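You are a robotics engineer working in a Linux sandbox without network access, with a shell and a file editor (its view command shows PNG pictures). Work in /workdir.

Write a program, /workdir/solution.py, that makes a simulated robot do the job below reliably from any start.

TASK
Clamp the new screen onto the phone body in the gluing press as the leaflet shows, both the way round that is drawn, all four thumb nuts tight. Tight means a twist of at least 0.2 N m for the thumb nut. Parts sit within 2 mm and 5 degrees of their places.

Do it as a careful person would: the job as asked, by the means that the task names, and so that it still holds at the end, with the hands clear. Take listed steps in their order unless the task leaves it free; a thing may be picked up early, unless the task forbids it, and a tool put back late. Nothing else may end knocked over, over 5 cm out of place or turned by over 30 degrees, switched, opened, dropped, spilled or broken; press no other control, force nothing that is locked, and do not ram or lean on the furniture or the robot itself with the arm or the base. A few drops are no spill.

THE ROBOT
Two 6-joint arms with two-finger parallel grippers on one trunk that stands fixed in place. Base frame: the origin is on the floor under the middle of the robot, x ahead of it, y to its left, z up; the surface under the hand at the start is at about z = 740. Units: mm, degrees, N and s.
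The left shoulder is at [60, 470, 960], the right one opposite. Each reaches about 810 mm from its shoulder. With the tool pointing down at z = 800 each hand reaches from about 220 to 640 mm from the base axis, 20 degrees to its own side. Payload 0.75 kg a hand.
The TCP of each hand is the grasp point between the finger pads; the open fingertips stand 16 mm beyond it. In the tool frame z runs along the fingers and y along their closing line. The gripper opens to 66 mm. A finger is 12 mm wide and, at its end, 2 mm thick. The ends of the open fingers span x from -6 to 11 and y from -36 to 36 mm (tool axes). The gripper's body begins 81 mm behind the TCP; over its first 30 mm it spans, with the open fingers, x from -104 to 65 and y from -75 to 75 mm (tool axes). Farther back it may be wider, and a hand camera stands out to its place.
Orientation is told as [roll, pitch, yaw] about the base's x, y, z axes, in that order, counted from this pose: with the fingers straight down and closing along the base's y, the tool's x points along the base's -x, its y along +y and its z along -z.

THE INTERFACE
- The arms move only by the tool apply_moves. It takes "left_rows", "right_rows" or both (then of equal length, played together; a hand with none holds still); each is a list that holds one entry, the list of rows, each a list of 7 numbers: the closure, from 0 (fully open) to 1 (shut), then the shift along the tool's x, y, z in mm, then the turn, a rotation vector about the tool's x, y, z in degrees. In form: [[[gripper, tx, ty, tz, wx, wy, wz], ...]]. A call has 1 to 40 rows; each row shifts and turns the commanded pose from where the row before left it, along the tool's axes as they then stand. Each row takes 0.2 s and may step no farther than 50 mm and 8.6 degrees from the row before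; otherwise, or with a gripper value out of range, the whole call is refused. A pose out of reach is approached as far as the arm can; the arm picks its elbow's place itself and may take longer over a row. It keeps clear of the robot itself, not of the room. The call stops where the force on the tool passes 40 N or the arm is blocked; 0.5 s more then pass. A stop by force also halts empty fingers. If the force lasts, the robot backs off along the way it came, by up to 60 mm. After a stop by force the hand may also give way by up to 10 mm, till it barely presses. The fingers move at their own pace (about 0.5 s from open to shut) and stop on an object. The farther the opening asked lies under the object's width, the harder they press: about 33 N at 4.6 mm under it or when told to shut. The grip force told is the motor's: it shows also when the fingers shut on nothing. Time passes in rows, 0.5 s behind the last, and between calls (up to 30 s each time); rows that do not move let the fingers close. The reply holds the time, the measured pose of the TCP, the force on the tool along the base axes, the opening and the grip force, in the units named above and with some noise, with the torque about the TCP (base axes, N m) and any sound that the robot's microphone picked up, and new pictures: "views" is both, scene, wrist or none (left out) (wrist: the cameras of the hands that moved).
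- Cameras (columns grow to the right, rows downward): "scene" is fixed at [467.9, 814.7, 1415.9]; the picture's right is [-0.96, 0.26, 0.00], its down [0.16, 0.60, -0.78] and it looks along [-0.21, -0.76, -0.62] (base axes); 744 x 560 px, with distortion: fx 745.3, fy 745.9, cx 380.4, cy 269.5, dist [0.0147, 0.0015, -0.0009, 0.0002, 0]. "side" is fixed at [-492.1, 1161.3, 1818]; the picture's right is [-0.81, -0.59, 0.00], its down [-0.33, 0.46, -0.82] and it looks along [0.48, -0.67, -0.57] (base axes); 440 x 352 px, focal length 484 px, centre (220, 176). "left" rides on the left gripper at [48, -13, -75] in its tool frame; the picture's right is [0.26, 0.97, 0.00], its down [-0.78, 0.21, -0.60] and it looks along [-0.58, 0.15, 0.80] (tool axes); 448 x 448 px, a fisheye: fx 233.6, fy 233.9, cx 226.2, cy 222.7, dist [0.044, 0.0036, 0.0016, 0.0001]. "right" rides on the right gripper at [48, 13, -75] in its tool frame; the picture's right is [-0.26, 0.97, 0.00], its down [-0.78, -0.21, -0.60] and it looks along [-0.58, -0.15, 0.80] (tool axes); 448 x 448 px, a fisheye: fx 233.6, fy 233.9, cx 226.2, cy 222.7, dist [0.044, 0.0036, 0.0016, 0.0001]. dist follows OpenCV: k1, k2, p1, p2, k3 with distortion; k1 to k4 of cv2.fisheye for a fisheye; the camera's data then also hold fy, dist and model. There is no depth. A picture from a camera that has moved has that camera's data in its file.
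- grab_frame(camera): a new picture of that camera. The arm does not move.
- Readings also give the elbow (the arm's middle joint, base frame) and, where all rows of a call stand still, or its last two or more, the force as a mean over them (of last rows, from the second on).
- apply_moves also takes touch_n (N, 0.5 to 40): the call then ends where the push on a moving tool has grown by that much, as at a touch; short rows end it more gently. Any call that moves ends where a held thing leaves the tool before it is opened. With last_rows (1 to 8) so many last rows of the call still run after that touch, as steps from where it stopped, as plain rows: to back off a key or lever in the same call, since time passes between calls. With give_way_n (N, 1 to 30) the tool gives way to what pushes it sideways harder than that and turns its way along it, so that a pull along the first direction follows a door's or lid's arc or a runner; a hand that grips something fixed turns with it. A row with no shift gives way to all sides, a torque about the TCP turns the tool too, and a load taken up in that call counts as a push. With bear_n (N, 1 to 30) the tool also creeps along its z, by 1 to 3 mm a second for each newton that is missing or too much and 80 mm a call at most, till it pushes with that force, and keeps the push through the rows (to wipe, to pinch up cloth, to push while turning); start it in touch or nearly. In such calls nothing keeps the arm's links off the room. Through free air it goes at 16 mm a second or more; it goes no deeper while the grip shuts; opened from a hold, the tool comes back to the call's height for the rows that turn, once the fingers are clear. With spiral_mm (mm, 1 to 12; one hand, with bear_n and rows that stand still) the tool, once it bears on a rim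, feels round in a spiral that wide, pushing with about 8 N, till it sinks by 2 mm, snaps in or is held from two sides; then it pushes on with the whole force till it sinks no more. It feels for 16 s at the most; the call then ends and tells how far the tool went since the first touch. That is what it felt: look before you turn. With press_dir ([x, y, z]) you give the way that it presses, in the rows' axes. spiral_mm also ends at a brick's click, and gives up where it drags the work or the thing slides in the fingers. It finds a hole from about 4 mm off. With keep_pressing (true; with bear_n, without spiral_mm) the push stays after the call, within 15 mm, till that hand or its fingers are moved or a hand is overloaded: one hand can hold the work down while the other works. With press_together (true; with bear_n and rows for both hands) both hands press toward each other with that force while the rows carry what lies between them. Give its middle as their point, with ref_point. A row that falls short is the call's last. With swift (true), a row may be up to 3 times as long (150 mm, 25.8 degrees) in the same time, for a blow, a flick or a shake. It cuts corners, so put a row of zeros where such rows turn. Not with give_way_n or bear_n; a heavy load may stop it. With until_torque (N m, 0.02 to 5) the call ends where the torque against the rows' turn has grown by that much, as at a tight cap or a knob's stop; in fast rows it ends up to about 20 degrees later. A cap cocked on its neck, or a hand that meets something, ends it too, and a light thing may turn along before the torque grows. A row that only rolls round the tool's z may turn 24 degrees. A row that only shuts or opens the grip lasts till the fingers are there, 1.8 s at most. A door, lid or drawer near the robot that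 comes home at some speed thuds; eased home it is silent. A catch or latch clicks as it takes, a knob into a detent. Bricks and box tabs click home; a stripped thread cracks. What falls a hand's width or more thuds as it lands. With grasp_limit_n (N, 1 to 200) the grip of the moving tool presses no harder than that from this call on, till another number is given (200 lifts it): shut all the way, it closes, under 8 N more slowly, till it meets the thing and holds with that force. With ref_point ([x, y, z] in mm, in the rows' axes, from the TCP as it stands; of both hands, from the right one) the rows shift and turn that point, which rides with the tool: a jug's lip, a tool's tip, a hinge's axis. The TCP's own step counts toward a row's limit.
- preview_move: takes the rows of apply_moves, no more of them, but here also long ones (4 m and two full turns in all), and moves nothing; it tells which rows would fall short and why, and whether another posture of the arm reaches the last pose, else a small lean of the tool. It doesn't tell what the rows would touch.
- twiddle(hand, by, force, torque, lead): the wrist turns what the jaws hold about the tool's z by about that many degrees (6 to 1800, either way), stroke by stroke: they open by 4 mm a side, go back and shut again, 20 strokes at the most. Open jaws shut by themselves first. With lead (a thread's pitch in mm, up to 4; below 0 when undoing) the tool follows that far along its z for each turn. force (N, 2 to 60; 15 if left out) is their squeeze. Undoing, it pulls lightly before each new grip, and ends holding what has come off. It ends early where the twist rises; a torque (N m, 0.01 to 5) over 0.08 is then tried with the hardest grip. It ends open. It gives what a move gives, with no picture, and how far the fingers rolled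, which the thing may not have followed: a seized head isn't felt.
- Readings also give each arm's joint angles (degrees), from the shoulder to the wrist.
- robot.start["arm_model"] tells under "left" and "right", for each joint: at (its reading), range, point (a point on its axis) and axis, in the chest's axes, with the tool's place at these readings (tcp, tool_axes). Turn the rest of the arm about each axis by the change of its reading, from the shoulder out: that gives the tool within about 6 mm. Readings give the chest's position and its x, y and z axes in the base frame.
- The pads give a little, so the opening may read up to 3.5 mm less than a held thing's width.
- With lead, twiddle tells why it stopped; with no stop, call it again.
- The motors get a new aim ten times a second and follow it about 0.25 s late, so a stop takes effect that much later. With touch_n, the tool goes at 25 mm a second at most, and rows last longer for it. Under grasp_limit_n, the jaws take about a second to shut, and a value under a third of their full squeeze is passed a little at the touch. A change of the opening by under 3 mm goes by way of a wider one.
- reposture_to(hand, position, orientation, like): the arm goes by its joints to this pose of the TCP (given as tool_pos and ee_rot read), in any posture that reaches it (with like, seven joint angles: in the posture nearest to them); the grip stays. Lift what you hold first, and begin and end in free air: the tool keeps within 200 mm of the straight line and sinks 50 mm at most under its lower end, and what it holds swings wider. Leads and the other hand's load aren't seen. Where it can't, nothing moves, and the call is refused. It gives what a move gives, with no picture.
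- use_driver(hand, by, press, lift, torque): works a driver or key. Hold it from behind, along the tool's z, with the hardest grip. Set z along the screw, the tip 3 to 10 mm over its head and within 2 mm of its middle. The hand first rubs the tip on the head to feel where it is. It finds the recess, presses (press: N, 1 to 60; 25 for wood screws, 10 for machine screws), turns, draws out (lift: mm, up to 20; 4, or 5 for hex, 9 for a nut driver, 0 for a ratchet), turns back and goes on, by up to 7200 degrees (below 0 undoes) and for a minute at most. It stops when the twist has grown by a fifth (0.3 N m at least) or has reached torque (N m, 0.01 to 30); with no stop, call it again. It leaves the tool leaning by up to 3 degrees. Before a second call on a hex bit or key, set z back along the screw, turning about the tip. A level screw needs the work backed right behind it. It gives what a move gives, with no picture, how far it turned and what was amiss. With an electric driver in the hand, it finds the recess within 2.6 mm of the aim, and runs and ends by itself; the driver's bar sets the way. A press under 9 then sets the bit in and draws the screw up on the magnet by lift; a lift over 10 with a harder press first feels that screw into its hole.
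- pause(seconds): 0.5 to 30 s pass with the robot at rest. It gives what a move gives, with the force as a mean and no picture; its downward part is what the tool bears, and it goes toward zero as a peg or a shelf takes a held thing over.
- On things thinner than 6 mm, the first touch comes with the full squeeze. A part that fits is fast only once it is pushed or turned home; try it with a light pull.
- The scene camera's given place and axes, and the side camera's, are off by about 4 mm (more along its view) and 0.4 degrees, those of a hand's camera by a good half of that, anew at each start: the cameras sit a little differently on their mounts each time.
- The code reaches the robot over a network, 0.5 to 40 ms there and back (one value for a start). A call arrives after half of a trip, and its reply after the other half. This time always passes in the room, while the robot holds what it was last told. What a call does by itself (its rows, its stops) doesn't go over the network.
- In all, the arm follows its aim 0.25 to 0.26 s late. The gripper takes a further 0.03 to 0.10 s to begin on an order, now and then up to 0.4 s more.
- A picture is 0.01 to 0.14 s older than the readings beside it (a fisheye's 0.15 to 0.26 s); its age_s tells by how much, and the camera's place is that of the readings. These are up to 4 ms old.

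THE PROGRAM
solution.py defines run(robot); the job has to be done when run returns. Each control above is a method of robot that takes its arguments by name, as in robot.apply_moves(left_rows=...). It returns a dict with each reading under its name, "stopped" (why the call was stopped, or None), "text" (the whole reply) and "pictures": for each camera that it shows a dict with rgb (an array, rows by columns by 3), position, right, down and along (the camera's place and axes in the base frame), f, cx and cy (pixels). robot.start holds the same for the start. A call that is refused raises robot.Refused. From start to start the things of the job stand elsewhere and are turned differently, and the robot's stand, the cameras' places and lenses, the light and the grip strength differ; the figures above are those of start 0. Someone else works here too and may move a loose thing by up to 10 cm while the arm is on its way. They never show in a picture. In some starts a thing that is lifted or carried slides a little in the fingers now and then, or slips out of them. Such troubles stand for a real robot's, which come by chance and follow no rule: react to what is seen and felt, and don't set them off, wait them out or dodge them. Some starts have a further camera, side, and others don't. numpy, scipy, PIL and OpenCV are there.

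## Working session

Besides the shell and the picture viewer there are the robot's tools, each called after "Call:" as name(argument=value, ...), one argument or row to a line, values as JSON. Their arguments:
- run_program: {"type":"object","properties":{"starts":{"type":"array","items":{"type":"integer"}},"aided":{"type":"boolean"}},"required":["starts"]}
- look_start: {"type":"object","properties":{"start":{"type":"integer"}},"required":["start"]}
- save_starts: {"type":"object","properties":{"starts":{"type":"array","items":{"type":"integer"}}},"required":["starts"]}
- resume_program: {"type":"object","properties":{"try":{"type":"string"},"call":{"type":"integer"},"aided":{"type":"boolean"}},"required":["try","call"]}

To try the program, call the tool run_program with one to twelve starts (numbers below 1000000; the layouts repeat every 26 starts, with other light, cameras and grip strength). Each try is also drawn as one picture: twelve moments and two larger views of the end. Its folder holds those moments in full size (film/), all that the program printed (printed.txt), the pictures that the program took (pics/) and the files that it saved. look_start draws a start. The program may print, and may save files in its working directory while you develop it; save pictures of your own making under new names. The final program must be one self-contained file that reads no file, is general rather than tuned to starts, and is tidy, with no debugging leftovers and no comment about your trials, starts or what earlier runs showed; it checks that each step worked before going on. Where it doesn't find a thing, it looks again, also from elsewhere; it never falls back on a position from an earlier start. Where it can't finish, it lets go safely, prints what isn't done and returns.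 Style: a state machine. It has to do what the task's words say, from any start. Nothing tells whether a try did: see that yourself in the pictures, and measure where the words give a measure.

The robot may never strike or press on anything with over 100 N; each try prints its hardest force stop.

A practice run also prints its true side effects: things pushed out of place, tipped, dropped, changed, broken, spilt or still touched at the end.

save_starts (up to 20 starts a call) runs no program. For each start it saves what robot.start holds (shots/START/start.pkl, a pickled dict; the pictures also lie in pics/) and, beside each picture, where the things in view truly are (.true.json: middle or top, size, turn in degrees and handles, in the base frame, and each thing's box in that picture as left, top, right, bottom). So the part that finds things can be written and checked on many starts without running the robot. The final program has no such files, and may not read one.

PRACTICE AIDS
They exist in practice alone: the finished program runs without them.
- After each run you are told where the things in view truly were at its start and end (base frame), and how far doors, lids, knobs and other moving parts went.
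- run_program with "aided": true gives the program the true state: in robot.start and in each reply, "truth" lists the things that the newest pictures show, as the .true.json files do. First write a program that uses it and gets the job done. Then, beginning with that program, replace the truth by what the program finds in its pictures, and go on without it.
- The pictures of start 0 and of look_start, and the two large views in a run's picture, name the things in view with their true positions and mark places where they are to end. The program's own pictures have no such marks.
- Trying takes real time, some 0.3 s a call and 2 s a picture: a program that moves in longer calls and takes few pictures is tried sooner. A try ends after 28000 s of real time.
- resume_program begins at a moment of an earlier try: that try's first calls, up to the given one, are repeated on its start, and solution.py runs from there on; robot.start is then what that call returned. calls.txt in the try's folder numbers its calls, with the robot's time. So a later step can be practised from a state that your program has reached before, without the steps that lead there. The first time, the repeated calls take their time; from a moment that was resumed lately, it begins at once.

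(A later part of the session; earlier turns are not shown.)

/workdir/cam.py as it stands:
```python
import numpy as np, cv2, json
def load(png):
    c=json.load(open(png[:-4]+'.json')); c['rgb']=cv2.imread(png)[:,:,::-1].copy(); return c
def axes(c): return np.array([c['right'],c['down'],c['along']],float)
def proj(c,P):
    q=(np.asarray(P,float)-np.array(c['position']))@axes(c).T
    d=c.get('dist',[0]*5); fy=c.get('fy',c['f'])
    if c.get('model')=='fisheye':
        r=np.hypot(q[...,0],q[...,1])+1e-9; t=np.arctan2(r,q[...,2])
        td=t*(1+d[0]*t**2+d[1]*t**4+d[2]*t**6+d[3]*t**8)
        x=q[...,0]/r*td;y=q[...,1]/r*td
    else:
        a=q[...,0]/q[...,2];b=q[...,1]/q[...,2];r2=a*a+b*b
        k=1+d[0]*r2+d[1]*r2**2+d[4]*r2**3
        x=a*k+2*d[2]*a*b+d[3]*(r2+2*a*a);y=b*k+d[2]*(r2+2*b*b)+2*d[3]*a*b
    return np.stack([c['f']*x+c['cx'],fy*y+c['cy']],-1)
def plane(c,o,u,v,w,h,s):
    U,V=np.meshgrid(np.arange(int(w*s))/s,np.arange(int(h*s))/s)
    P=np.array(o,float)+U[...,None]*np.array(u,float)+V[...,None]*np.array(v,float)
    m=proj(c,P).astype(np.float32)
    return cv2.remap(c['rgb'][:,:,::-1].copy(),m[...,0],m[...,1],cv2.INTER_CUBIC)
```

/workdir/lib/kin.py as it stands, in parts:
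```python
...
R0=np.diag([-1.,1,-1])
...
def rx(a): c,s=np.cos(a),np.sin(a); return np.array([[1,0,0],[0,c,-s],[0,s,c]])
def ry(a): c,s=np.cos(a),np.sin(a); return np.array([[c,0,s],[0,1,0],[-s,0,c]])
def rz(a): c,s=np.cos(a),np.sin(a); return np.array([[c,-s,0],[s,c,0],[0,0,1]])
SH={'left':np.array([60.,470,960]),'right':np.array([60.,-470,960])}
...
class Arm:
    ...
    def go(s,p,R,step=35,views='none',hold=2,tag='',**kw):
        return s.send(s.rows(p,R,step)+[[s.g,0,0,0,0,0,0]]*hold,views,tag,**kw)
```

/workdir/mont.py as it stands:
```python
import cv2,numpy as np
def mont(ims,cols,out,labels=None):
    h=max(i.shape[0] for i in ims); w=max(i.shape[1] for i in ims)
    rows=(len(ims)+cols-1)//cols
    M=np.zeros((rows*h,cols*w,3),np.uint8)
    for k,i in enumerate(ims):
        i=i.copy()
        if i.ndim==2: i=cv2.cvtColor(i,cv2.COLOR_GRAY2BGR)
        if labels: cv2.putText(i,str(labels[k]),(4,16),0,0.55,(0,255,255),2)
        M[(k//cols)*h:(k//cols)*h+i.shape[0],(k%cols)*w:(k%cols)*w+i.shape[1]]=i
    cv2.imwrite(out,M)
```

View /workdir/v/a.png

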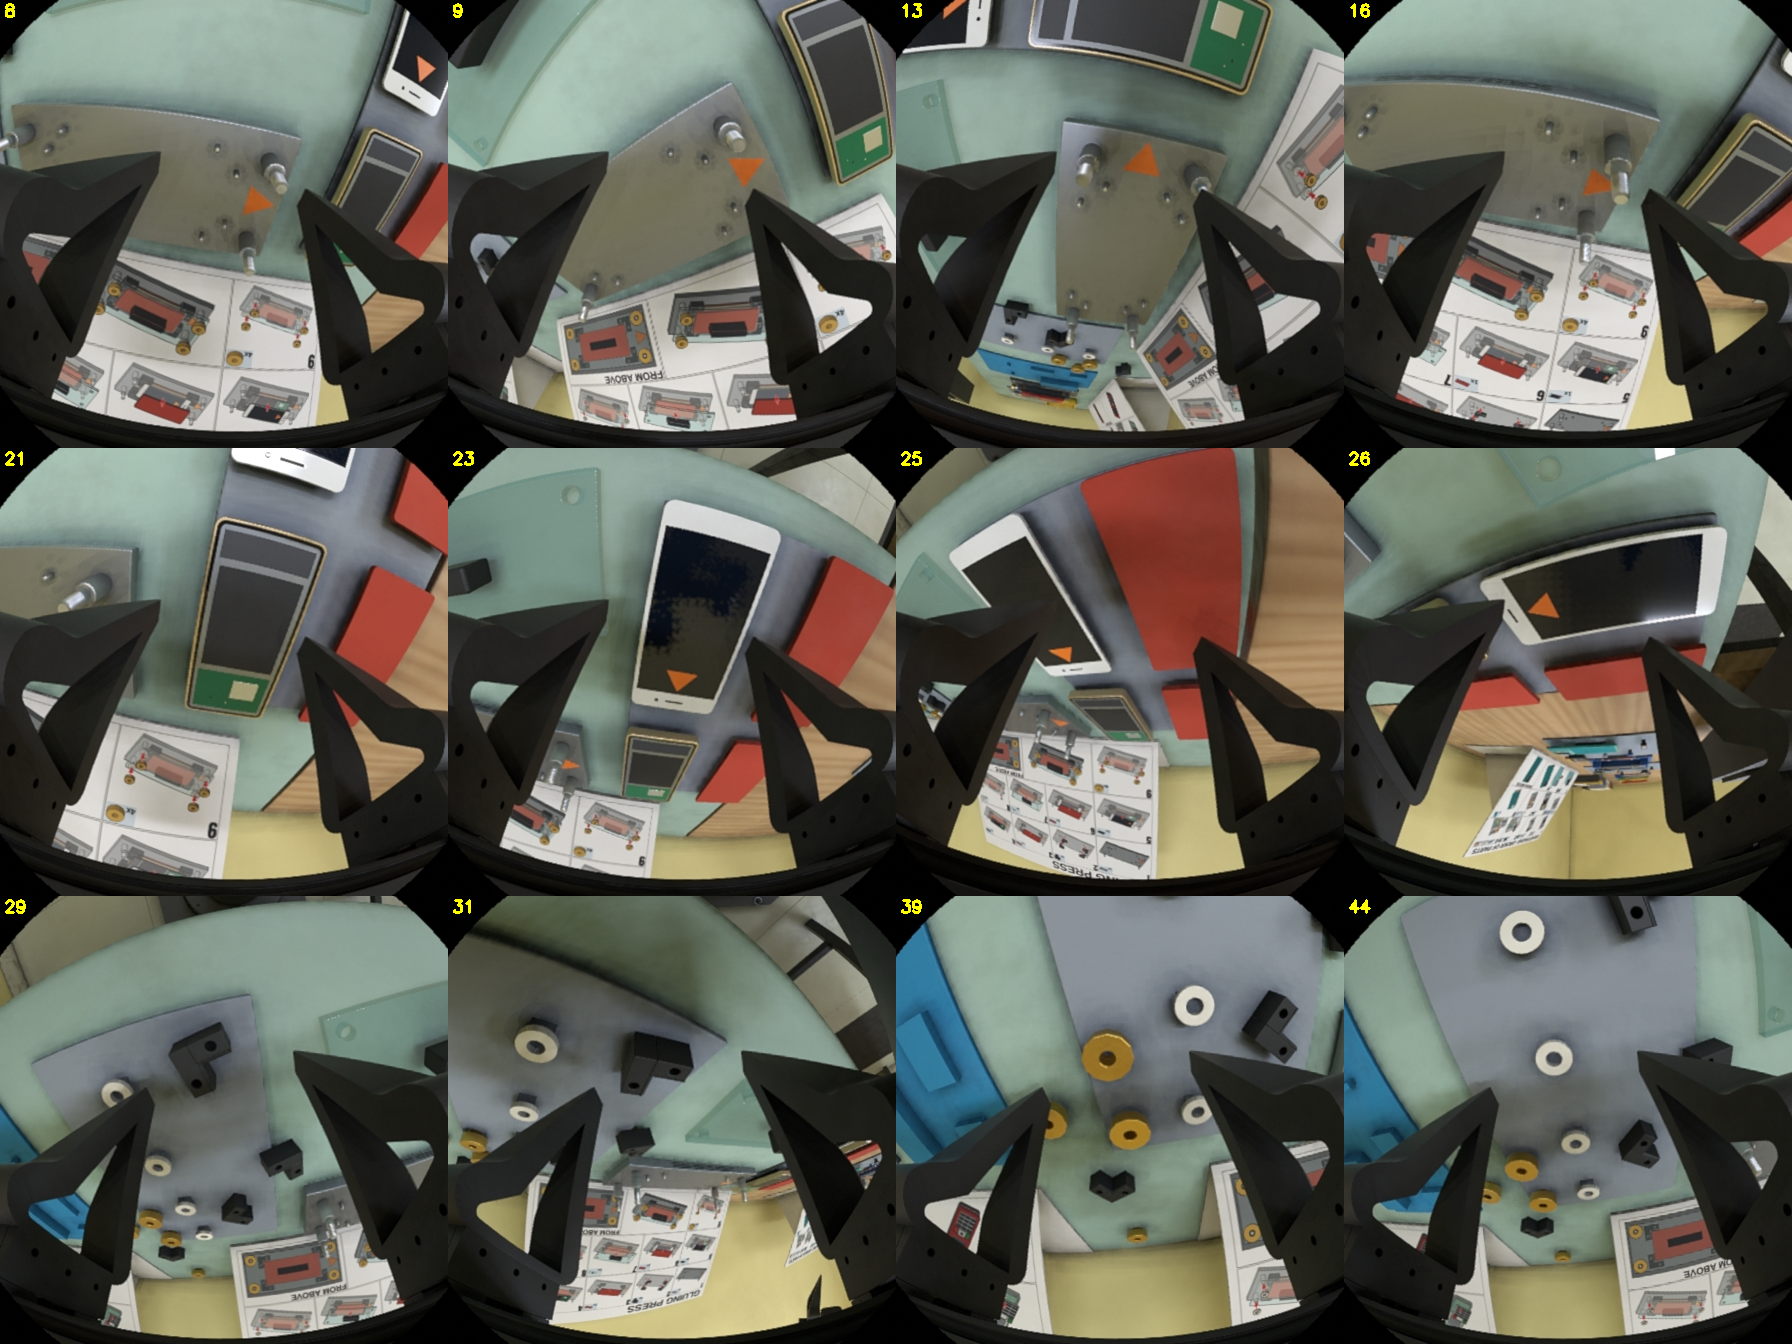

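```bash
cd /workdir; cat > t11.py <<'E'
import json,sys,numpy as np
sys.path.insert(0,'lib')
from kin import *
def truth(s):
    T=json.load(open(f'/workdir/shots/{s}/pics/000_scene.true.json'))
    return T if isinstance(T,list) else T.get('things',T)
if __name__=='__main__':
  for s in range(26):
    T=truth(s);g=lambda n:[t for t in T if t['name']==n]
    B=g('press base')[0];P=g('pressure plate')[0]
    R=rz(np.radians(B['yaw']));c=np.array(B['centre'])
    d=lambda p,h:np.hypot(*(np.array(p)[:2]-SH[h][:2]))
    st=[c+R@[a,b,0] for a in (-92,92) for b in (-35,35)];st.sort(key=lambda p:(p[1]>c[1],p[0]))
    bl=[c+R@[a,b,0] for a in (-68,68) for b in (-34,34)];bl.sort(key=lambda p:(p[1]>c[1],p[0]))
    print(s,c[:2],B['yaw'],'plate',np.array(P['centre'][:2])-c[:2],P['yaw'],'studs',[(int(d(p,'left')),int(d(p,'right'))) for p in st],'ctr',int(d(c,'left')),int(d(c,'right')),'blk',[int(d(t['centre'],'right')) for t in g('corner block')],'nut',[int(d(t['centre'],'right')) for t in g('thumb nut')],'wash',[int(d(t['centre'],'right')) for t in g('nylon washer')][-1])
E
python t11.py
```

```text
0 [470.  66.] -87.0 plate [-182.    9.] -78.0 studs [(626, 583), (668, 633), (485, 727), (538, 768)] ctr 575 674 blk [545, 515, 423, 506] nut [461, 454] wash 520
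1 [492.   5.] -92.0 plate [-162.   -5.] -85.0 studs [(681, 550), (725, 600), (546, 694), (600, 735)] ctr 634 642 blk [445, 518, 398, 610] nut [296, 335] wash 535
2 [490. 118.] -97.0 plate [-157.    5.] -87.0 studs [(583, 631), (637, 669), (480, 795), (544, 825)] ctr 555 728 blk [382, 552, 532, 663] nut [498, 510] wash 590
3 [465.  22.] -87.0 plate [-198.  -10.] -88.0 studs [(658, 546), (698, 599), (511, 687), (561, 729)] ctr 603 637 blk [297, 415, 343, 500] nut [578, 524] wash 492
4 [500.  18.] -72.0 plate [-166.   13.] -92.0 studs [(701, 584), (728, 648), (532, 679), (568, 735)] ctr 630 657 blk [329, 503, 581, 613] nut [383, 451] wash 535
5 [523.  61.] -88.0 plate [-151.    0.] -99.0 studs [(661, 614), (707, 667), (530, 752), (586, 796)] ctr 617 704 blk [405, 496, 610, 598] nut [339, 660] wash 561
6 [464. -36.] -87.0 plate [-177.   -2.] -92.0 studs [(706, 505), (743, 561), (552, 638), (598, 683)] ctr 647 592 blk [410, 547, 437, 400] nut [347, 459] wash 469
7 [508. 125.] -84.0 plate [-157.  -27.] -92.0 studs [(610, 654), (655, 706), (478, 793), (535, 836)] ctr 565 744 blk [492, 507, 609, 645] nut [529, 371] wash 590
8 [438. 117.] 92.0 plate [-135.    3.] -90.0 studs [(564, 603), (608, 647), (429, 758), (485, 794)] ctr 517 698 blk [434, 647, 523, 615] nut [335, 550] wash 554
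9 [523. 175.] -94.0 plate [-175.  -17.] -104.0 studs [(570, 697), (626, 738), (478, 857), (544, 890)] ctr 548 793 blk [525, 554, 619, 679] nut [420, 544] wash 621
10 [505.  15.] -90.0 plate [-169.   -5.] -95.0 studs [(683, 567), (727, 620), (547, 707), (601, 750)] ctr 636 658 blk [385, 291, 643, 562] nut [346, 699] wash 535
11 [470.  58.] -87.0 plate [-171.   -2.] -90.0 studs [(632, 576), (674, 627), (490, 720), (543, 761)] ctr 581 668 blk [486, 466, 490, 545] nut [333, 399] wash 520
12 [484. -29.] -89.0 plate [-141.   10.] -93.0 studs [(708, 523), (748, 578), (562, 658), (611, 702)] ctr 654 611 blk [356, 467, 553, 292] nut [584, 436] wash 508
13 [463. 121.] -94.0 plate [-163.  -19.] -87.0 studs [(568, 618), (618, 658), (452, 780), (514, 812)] ctr 533 715 blk [347, 473, 552, 576] nut [480, 392] wash 551
14 [566.   7.] -88.0 plate [-142.   25.] -91.0 studs [(730, 610), (776, 667), (597, 735), (652, 783)] ctr 685 695 blk [480, 645, 494, 612] nut [515, 398] wash 579
15 [500. -23.] -88.0 plate [-158.  -15.] -92.0 studs [(714, 540), (754, 596), (568, 671), (618, 717)] ctr 660 627 blk [415, 365, 466, 564] nut [603, 362] wash 513
16 [457.  18.] -93.0 plate [-157.  -14.] -85.0 studs [(649, 534), (692, 581), (512, 687), (567, 724)] ctr 601 629 blk [388, 440, 487, 471] nut [359, 551] wash 492
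17 [507.  75.] -87.0 plate [-153.   -5.] -104.0 studs [(642, 614), (687, 666), (508, 754), (564, 797)] ctr 596 704 blk [388, 470, 529, 563] nut [441, 479] wash 557
18 [488.  20.] -88.0 plate [-144.    2.] -99.0 studs [(672, 560), (713, 613), (530, 699), (581, 742)] ctr 621 650 blk [392, 462, 518, 569] nut [383, 457] wash 535
19 [458.  71.] -86.0 plate [-147.   -4.] -95.0 studs [(616, 579), (656, 630), (472, 724), (524, 765)] ctr 563 671 blk [414, 302, 544, 408] nut [494, 336] wash 520
20 [492. -36.] -89.0 plate [-169.    2.] -91.0 studs [(719, 524), (759, 580), (572, 657), (622, 702)] ctr 665 612 blk [361, 490, 373, 452] nut [323, 409] wash 513
21 [434.  59.] -93.0 plate [-157.   15.] -92.0 studs [(602, 551), (646, 593), (467, 711), (523, 744)] ctr 555 647 blk [431, 425, 511, 567] nut [472, 331] wash 520
22 [453.  64.] -76.0 plate [-157.  -13.] -88.0 studs [(631, 579), (662, 638), (468, 701), (508, 750)] ctr 565 663 blk [305, 635, 533, 570] nut [413, 452] wash 520
23 [493. 121.] -98.0 plate [-154.   -8.] -89.0 studs [(581, 635), (636, 672), (482, 800), (547, 830)] ctr 556 732 blk [477, 519, 647, 399] nut [474, 630] wash 590
24 [431. 118.] -90.0 plate [-161.  -26.] -88.0 studs [(556, 599), (601, 640), (424, 758), (482, 791)] ctr 511 695 blk [467, 369, 490, 557] nut [392, 674] wash 549
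25 [478.  25.] -87.0 plate [-139.    0.] -83.0 studs [(663, 558), (704, 611), (518, 696), (569, 739)] ctr 610 647 blk [314, 454, 512, 594] nut [494, 368] wash 534
```

```bash
cd /workdir; cat > exp.py <<'E'
def T(yaw,tilt,roll=0): return rz(np.radians(yaw))@ry(np.radians(-tilt))@rx(np.radians(roll))@R0
def run(robot):
    log=[]
    L=Arm(robot,'left',log);Rr=Arm(robot,'right',log)
    tr=robot.start['truth']
    B=[t for t in tr if t['name']=='press base'][0]
    c=np.array(B['centre']);R=rz(np.radians(B['yaw']))
    st=[c+R@[a,b,0] for a in (-92,92) for b in (-35,35)];st.sort(key=lambda p:(p[1]>c[1],p[0]))
    s=st[3]
    Rr.go([300,-330,980],R0)
    L.go([s[0],s[1],850],T(-90,0),views='wrist')
    L.go([s[0],s[1],795],T(-90,0),views='wrist')
    L.g=1
    L.go([s[0],s[1],795],T(-90,0),hold=4,views='both')
    for k in range(1,5):
        o=L.go([s[0]-5*k,s[1]-20*k,795],T(-90,0),step=5,views='scene')
        print(o['stopped'],o['left_tool_pos'],o['left_contact_force'],[(t['centre'],t['yaw']) for t in o['truth'] if t['name']=='press base'])
    L.g=0
    L.go(L.p,L.R,hold=3)
    L.go(L.p+[0,0,100],L.R,views='both')
    pickle.dump(log,open('log.pkl','wb'))
E
cat lib/kin.py exp.py > solution.py
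```

```text
(no output)
```

Call:
run_program(
  starts=[0],
  aided=true,
)

```text
start 0: the program ran to its end; ended at 20 s after 10 calls; force stops 0; side effects: none; picture: runs/006_start0/film.png
truly, at the start (base frame, mm): press base middle [470.0, 66.0, 767.0], turned -87.0 degrees; corner block middle [552.0, -234.0, 748.0], turned -60.0 degrees; nylon washer middle [281.0, -162.0, 755.0], turned -90.0 degrees; corner block middle [430.0, -111.0, 753.0], turned -127.0 degrees; nylon washer middle [347.0, -162.0, 755.0], turned -90.0 degrees; corner block middle [273.0, -104.0, 753.0], turned -167.0 degrees; nylon washer middle [413.0, -162.0, 755.0], turned -90.0 degrees; corner block middle [370.0, -69.0, 752.0], turned 93.0 degrees; nylon washer middle [479.0, -162.0, 755.0], turned -90.0 degrees; silicone pad middle [287.0, 328.0, 755.0], turned 3.0 degrees; silicone pad middle [441.0, 335.0, 755.0], turned 3.0 degrees; phone body middle [445.0, 245.0, 757.0], turned -177.0 degrees; new screen middle [291.0, 238.0, 754.0], turned -177.0 degrees; pressure plate middle [288.0, 75.0, 756.0], turned -78.0 degrees; thumb nut middle [471.0, -260.0, 747.0], turned -70.0 degrees; thumb nut middle [432.0, -209.0, 752.0], turned 49.0 degrees
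truly, at the end (base frame, mm): press base middle [477.0, 59.0, 767.0], turned -92.0 degrees; corner block middle [552.0, -234.0, 748.0], turned -60.0 degrees; nylon washer middle [281.0, -162.0, 755.0], turned -90.0 degrees; corner block middle [430.0, -111.0, 753.0], turned -127.0 degrees; nylon washer middle [347.0, -162.0, 755.0], turned -90.0 degrees; corner block middle [273.0, -104.0, 753.0], turned -167.0 degrees; nylon washer middle [413.0, -162.0, 755.0], turned -90.0 degrees; corner block middle [370.0, -69.0, 752.0], turned 93.0 degrees; nylon washer middle [479.0, -162.0, 755.0], turned -90.0 degrees; silicone pad middle [287.0, 328.0, 755.0], turned 3.0 degrees; silicone pad middle [441.0, 335.0, 755.0], turned 3.0 degrees; phone body middle [445.0, 245.0, 757.0], turned -177.0 degrees; new screen middle [291.0, 238.0, 754.0], turned -177.0 degrees; pressure plate middle [288.0, 75.0, 756.0], turned -78.0 degrees; thumb nut middle [471.0, -260.0, 747.0], turned -70.0 degrees; thumb nut middle [432.0, -209.0, 752.0], turned 49.0 degrees
None [502.3, 157.0, 799.6] [-16.0, 15.6, 10.1] [([472.0, 66.0, 767.0], -87.0)]
None [504.8, 150.9, 796.6] [-14.0, 18.2, 7.7] [([473.0, 65.0, 767.0], -88.0)]
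None [511.8, 144.9, 796.4] [-10.0, 20.5, 6.1] [([476.0, 61.0, 767.0], -90.0)]
stopped in row 5 (left hand): the held thing left the tool; the commanded pose is now the measured one [483.5, 88.8, 796.6] [1.8, -0.7, 0.2] [([477.0, 59.0, 767.0], -92.0)]
```

```bash
cd /workdir; cat runs/006_start0/moves.txt; cat > t10.py <<'E'
import pickle,sys
from mont import *
L=pickle.load(open(sys.argv[1]+'/log.pkl','rb'))
ims=[];lb=[]
for i,o in enumerate(L):
  for k,p in o['pictures'].items():
    if k in sys.argv[2].split(','): ims.append(p['rgb'][:,:,::-1]);lb.append(f'{i}{k}')
mont(ims,4,'v/a.png',lb)
E
python t10.py runs/006_start0 left,scene
```

```text
 cmd [ 300. -330.  980.] got [298.0, -329.1, 980.6] [0.0, 0.2, -0.2] None [2.6, 1.0, 0.4] 66.2 0.0 1.67
 cmd [500.1 159.7 850. ] got [501.6, 159.4, 851.7] [-0.1, -0.4, -89.6] None [-1.0, -0.4, 0.1] 65.8 0.0 5.19
 cmd [500.1 159.7 795. ] got [504.2, 157.3, 801.7] [0.3, -0.6, -89.7] None [0.9, 0.3, 1.1] 65.8 0.2 3.55
 cmd [500.1 159.7 795. ] got [501.9, 157.5, 799.9] [-0.2, -0.2, -89.8] None [-7.2, 4.7, 4.5] 7.2 33.1 6.0
 cmd [495.1 139.7 795. ] got [502.3, 157.0, 799.6] [-0.7, 0.8, -88.2] None [-16.0, 15.6, 10.1] 7.2 33.0 5.01
 cmd [490.1 119.7 795. ] got [504.8, 150.9, 796.6] [-0.8, 1.5, -86.7] None [-14.0, 18.2, 7.7] 7.6 33.5 4.86
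 cmd [485.1  99.7 795. ] got [511.8, 144.9, 796.4] [-0.3, 1.8, -85.3] None [-10.0, 20.5, 6.1] 7.6 32.9 5.01
 cmd [480.1  79.7 795. ] got [483.5, 88.8, 796.6] [-0.2, -0.1, -89.5] stopped in row 5 (left hand): the held thing left the tool; the commanded pose is now the measured one [1.8, -0.7, 0.2] 0.1 25.9 3.83
 cmd [480.1  79.7 795. ] got [482.2, 89.8, 794.1] [-0.4, 0.2, -89.8] None [3.7, -2.5, -0.5] 65.6 0.1 1.95
 cmd [480.1  79.7 895. ] got [478.4, 92.8, 881.9] [-1.2, 0.9, -89.8] None [0.0, -0.1, -2.8] 65.6 0.0 5.09
```

View /workdir/v/a.png

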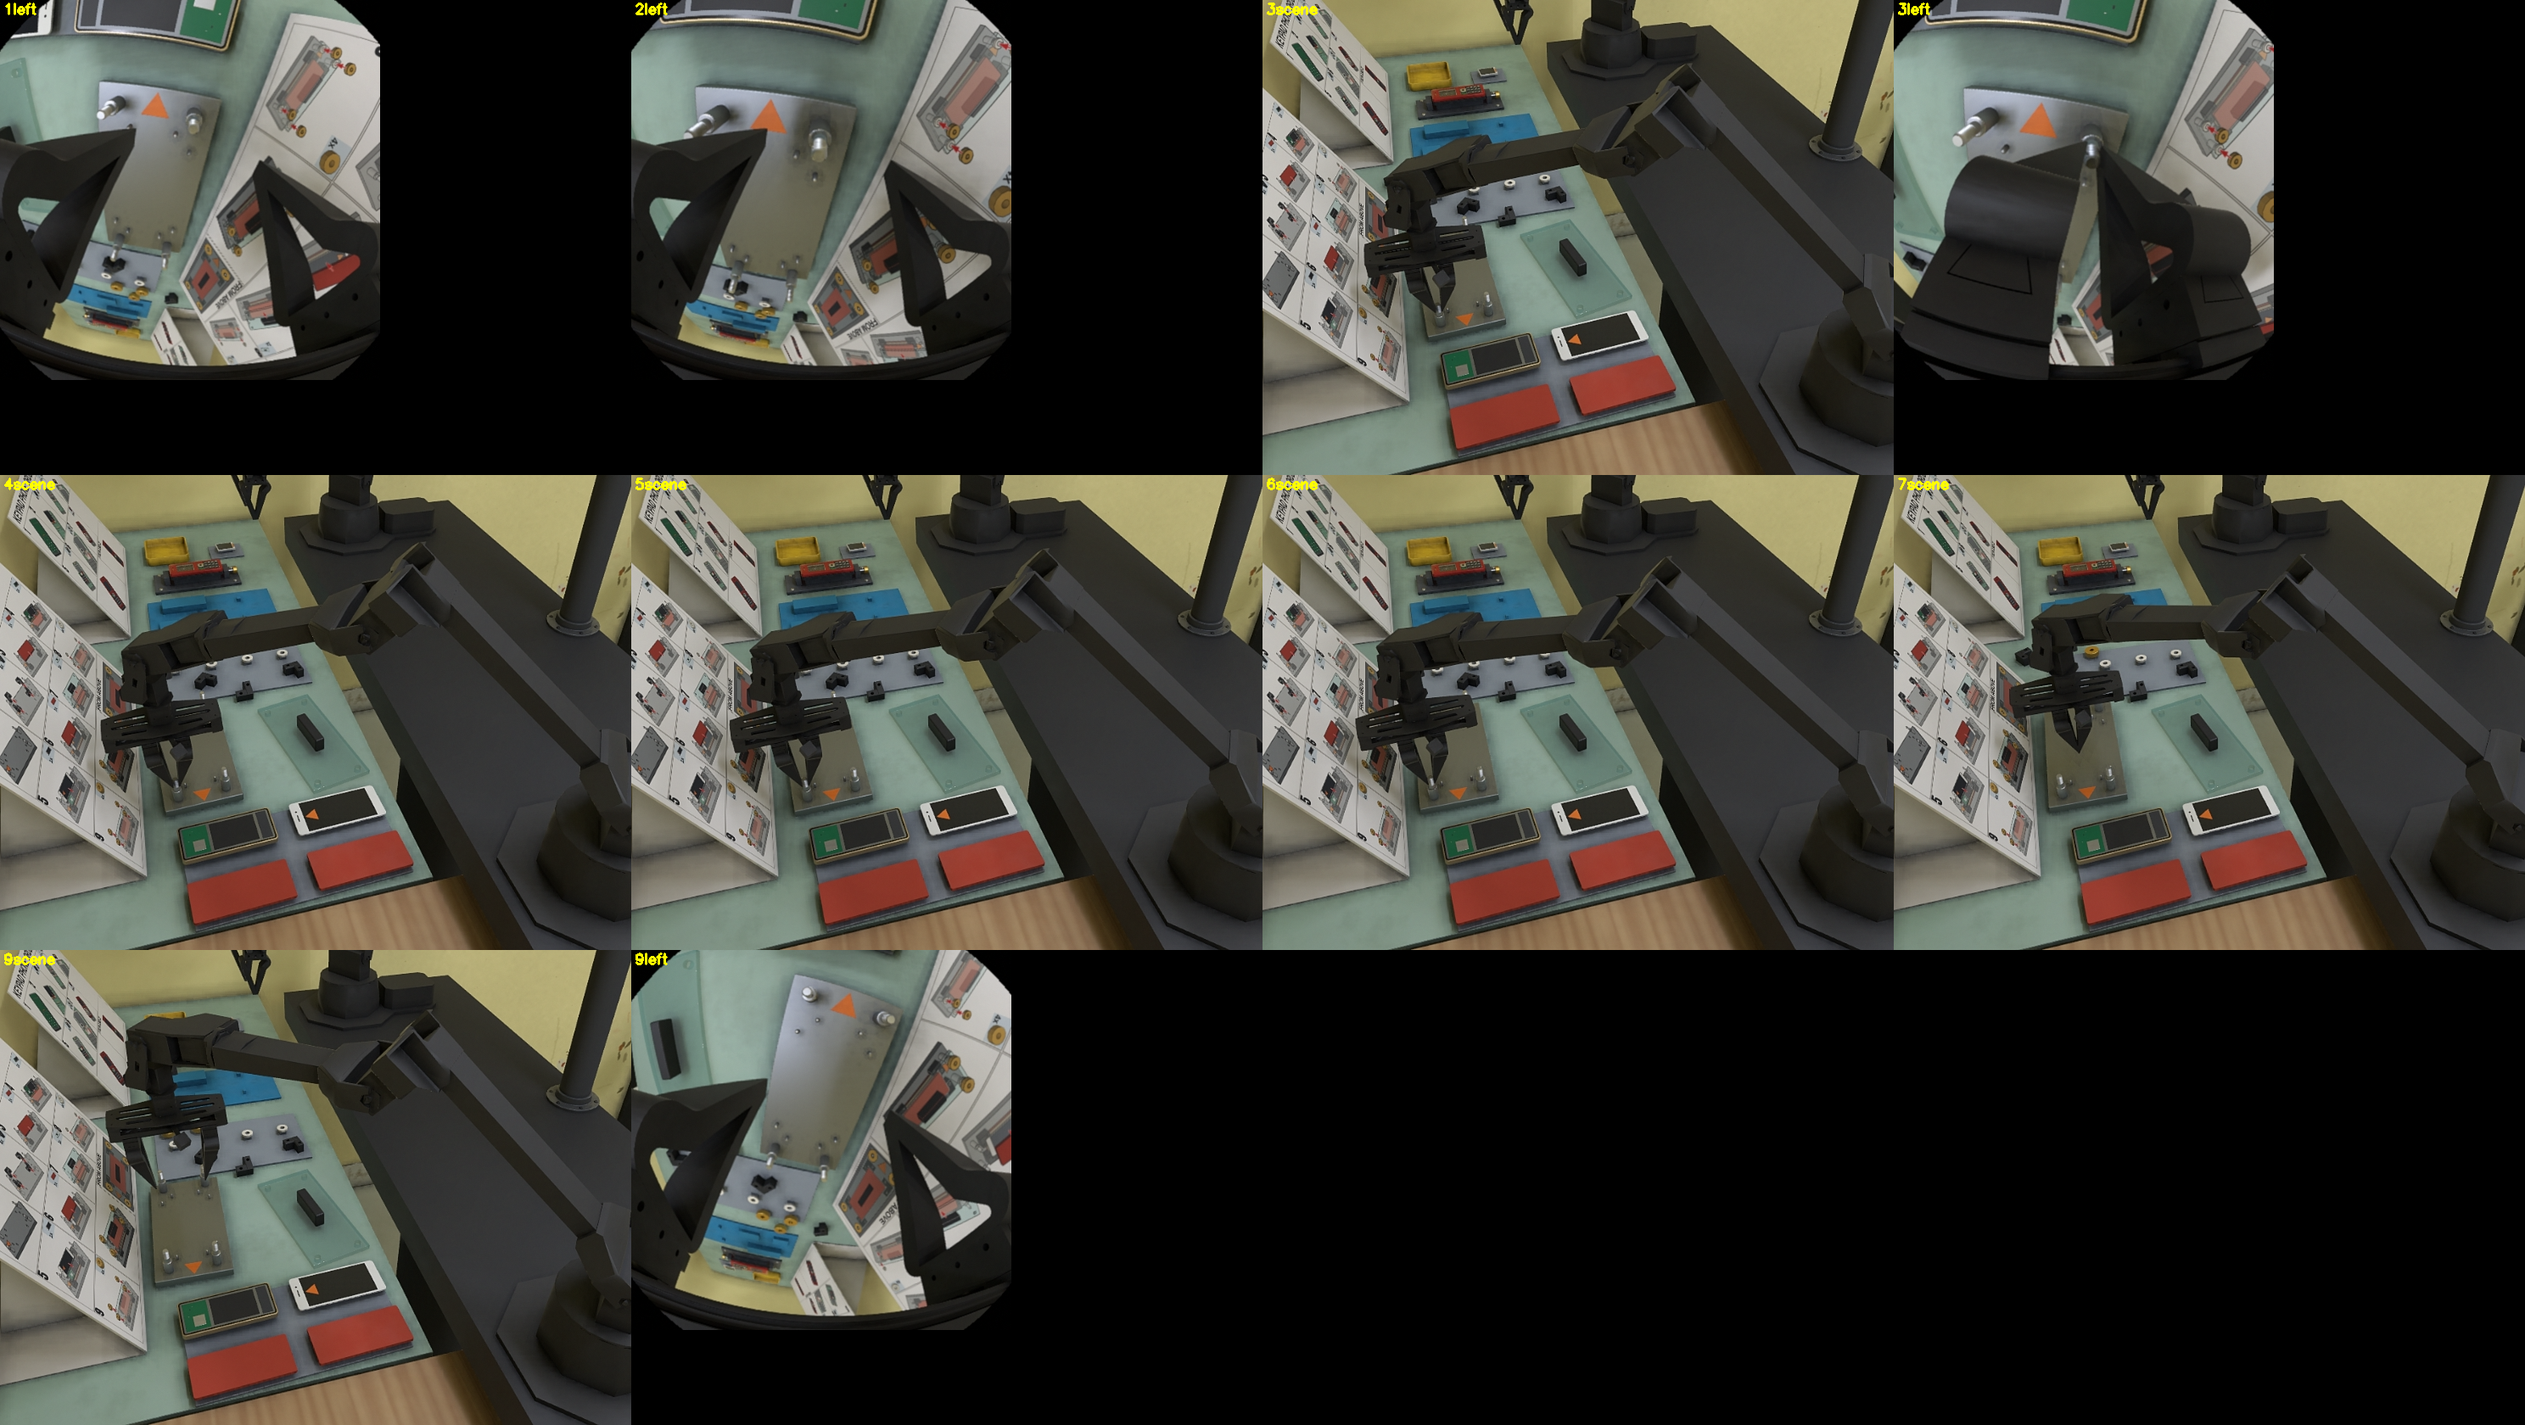

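```bash
cd /workdir; cat > t12.py <<'E'
import pickle,sys,cv2,numpy as np
from mont import *
from cam import *
from t11 import truth
ims=[];S=[2,4,5,7,9,10,14,17,20,22,24,25]
for s in S:
    c=load(f'shots/{s}/pics/000_scene.png')
    B=[t for t in truth(s) if t['name']=='press base'][0]['centre']
    im=plane(c,[B[0]+300,B[1]+380,745],[0,-1,0],[-1,0,0],900,620,.7)
    for x in range(-300,301,100): cv2.line(im,(0,int((300-x)*.7)),(12,int((300-x)*.7)),(0,0,255),1)
    ims.append(im)
mont(ims,3,'v/a.png',S)
E
python t12.py
```

```text
(no output)
```

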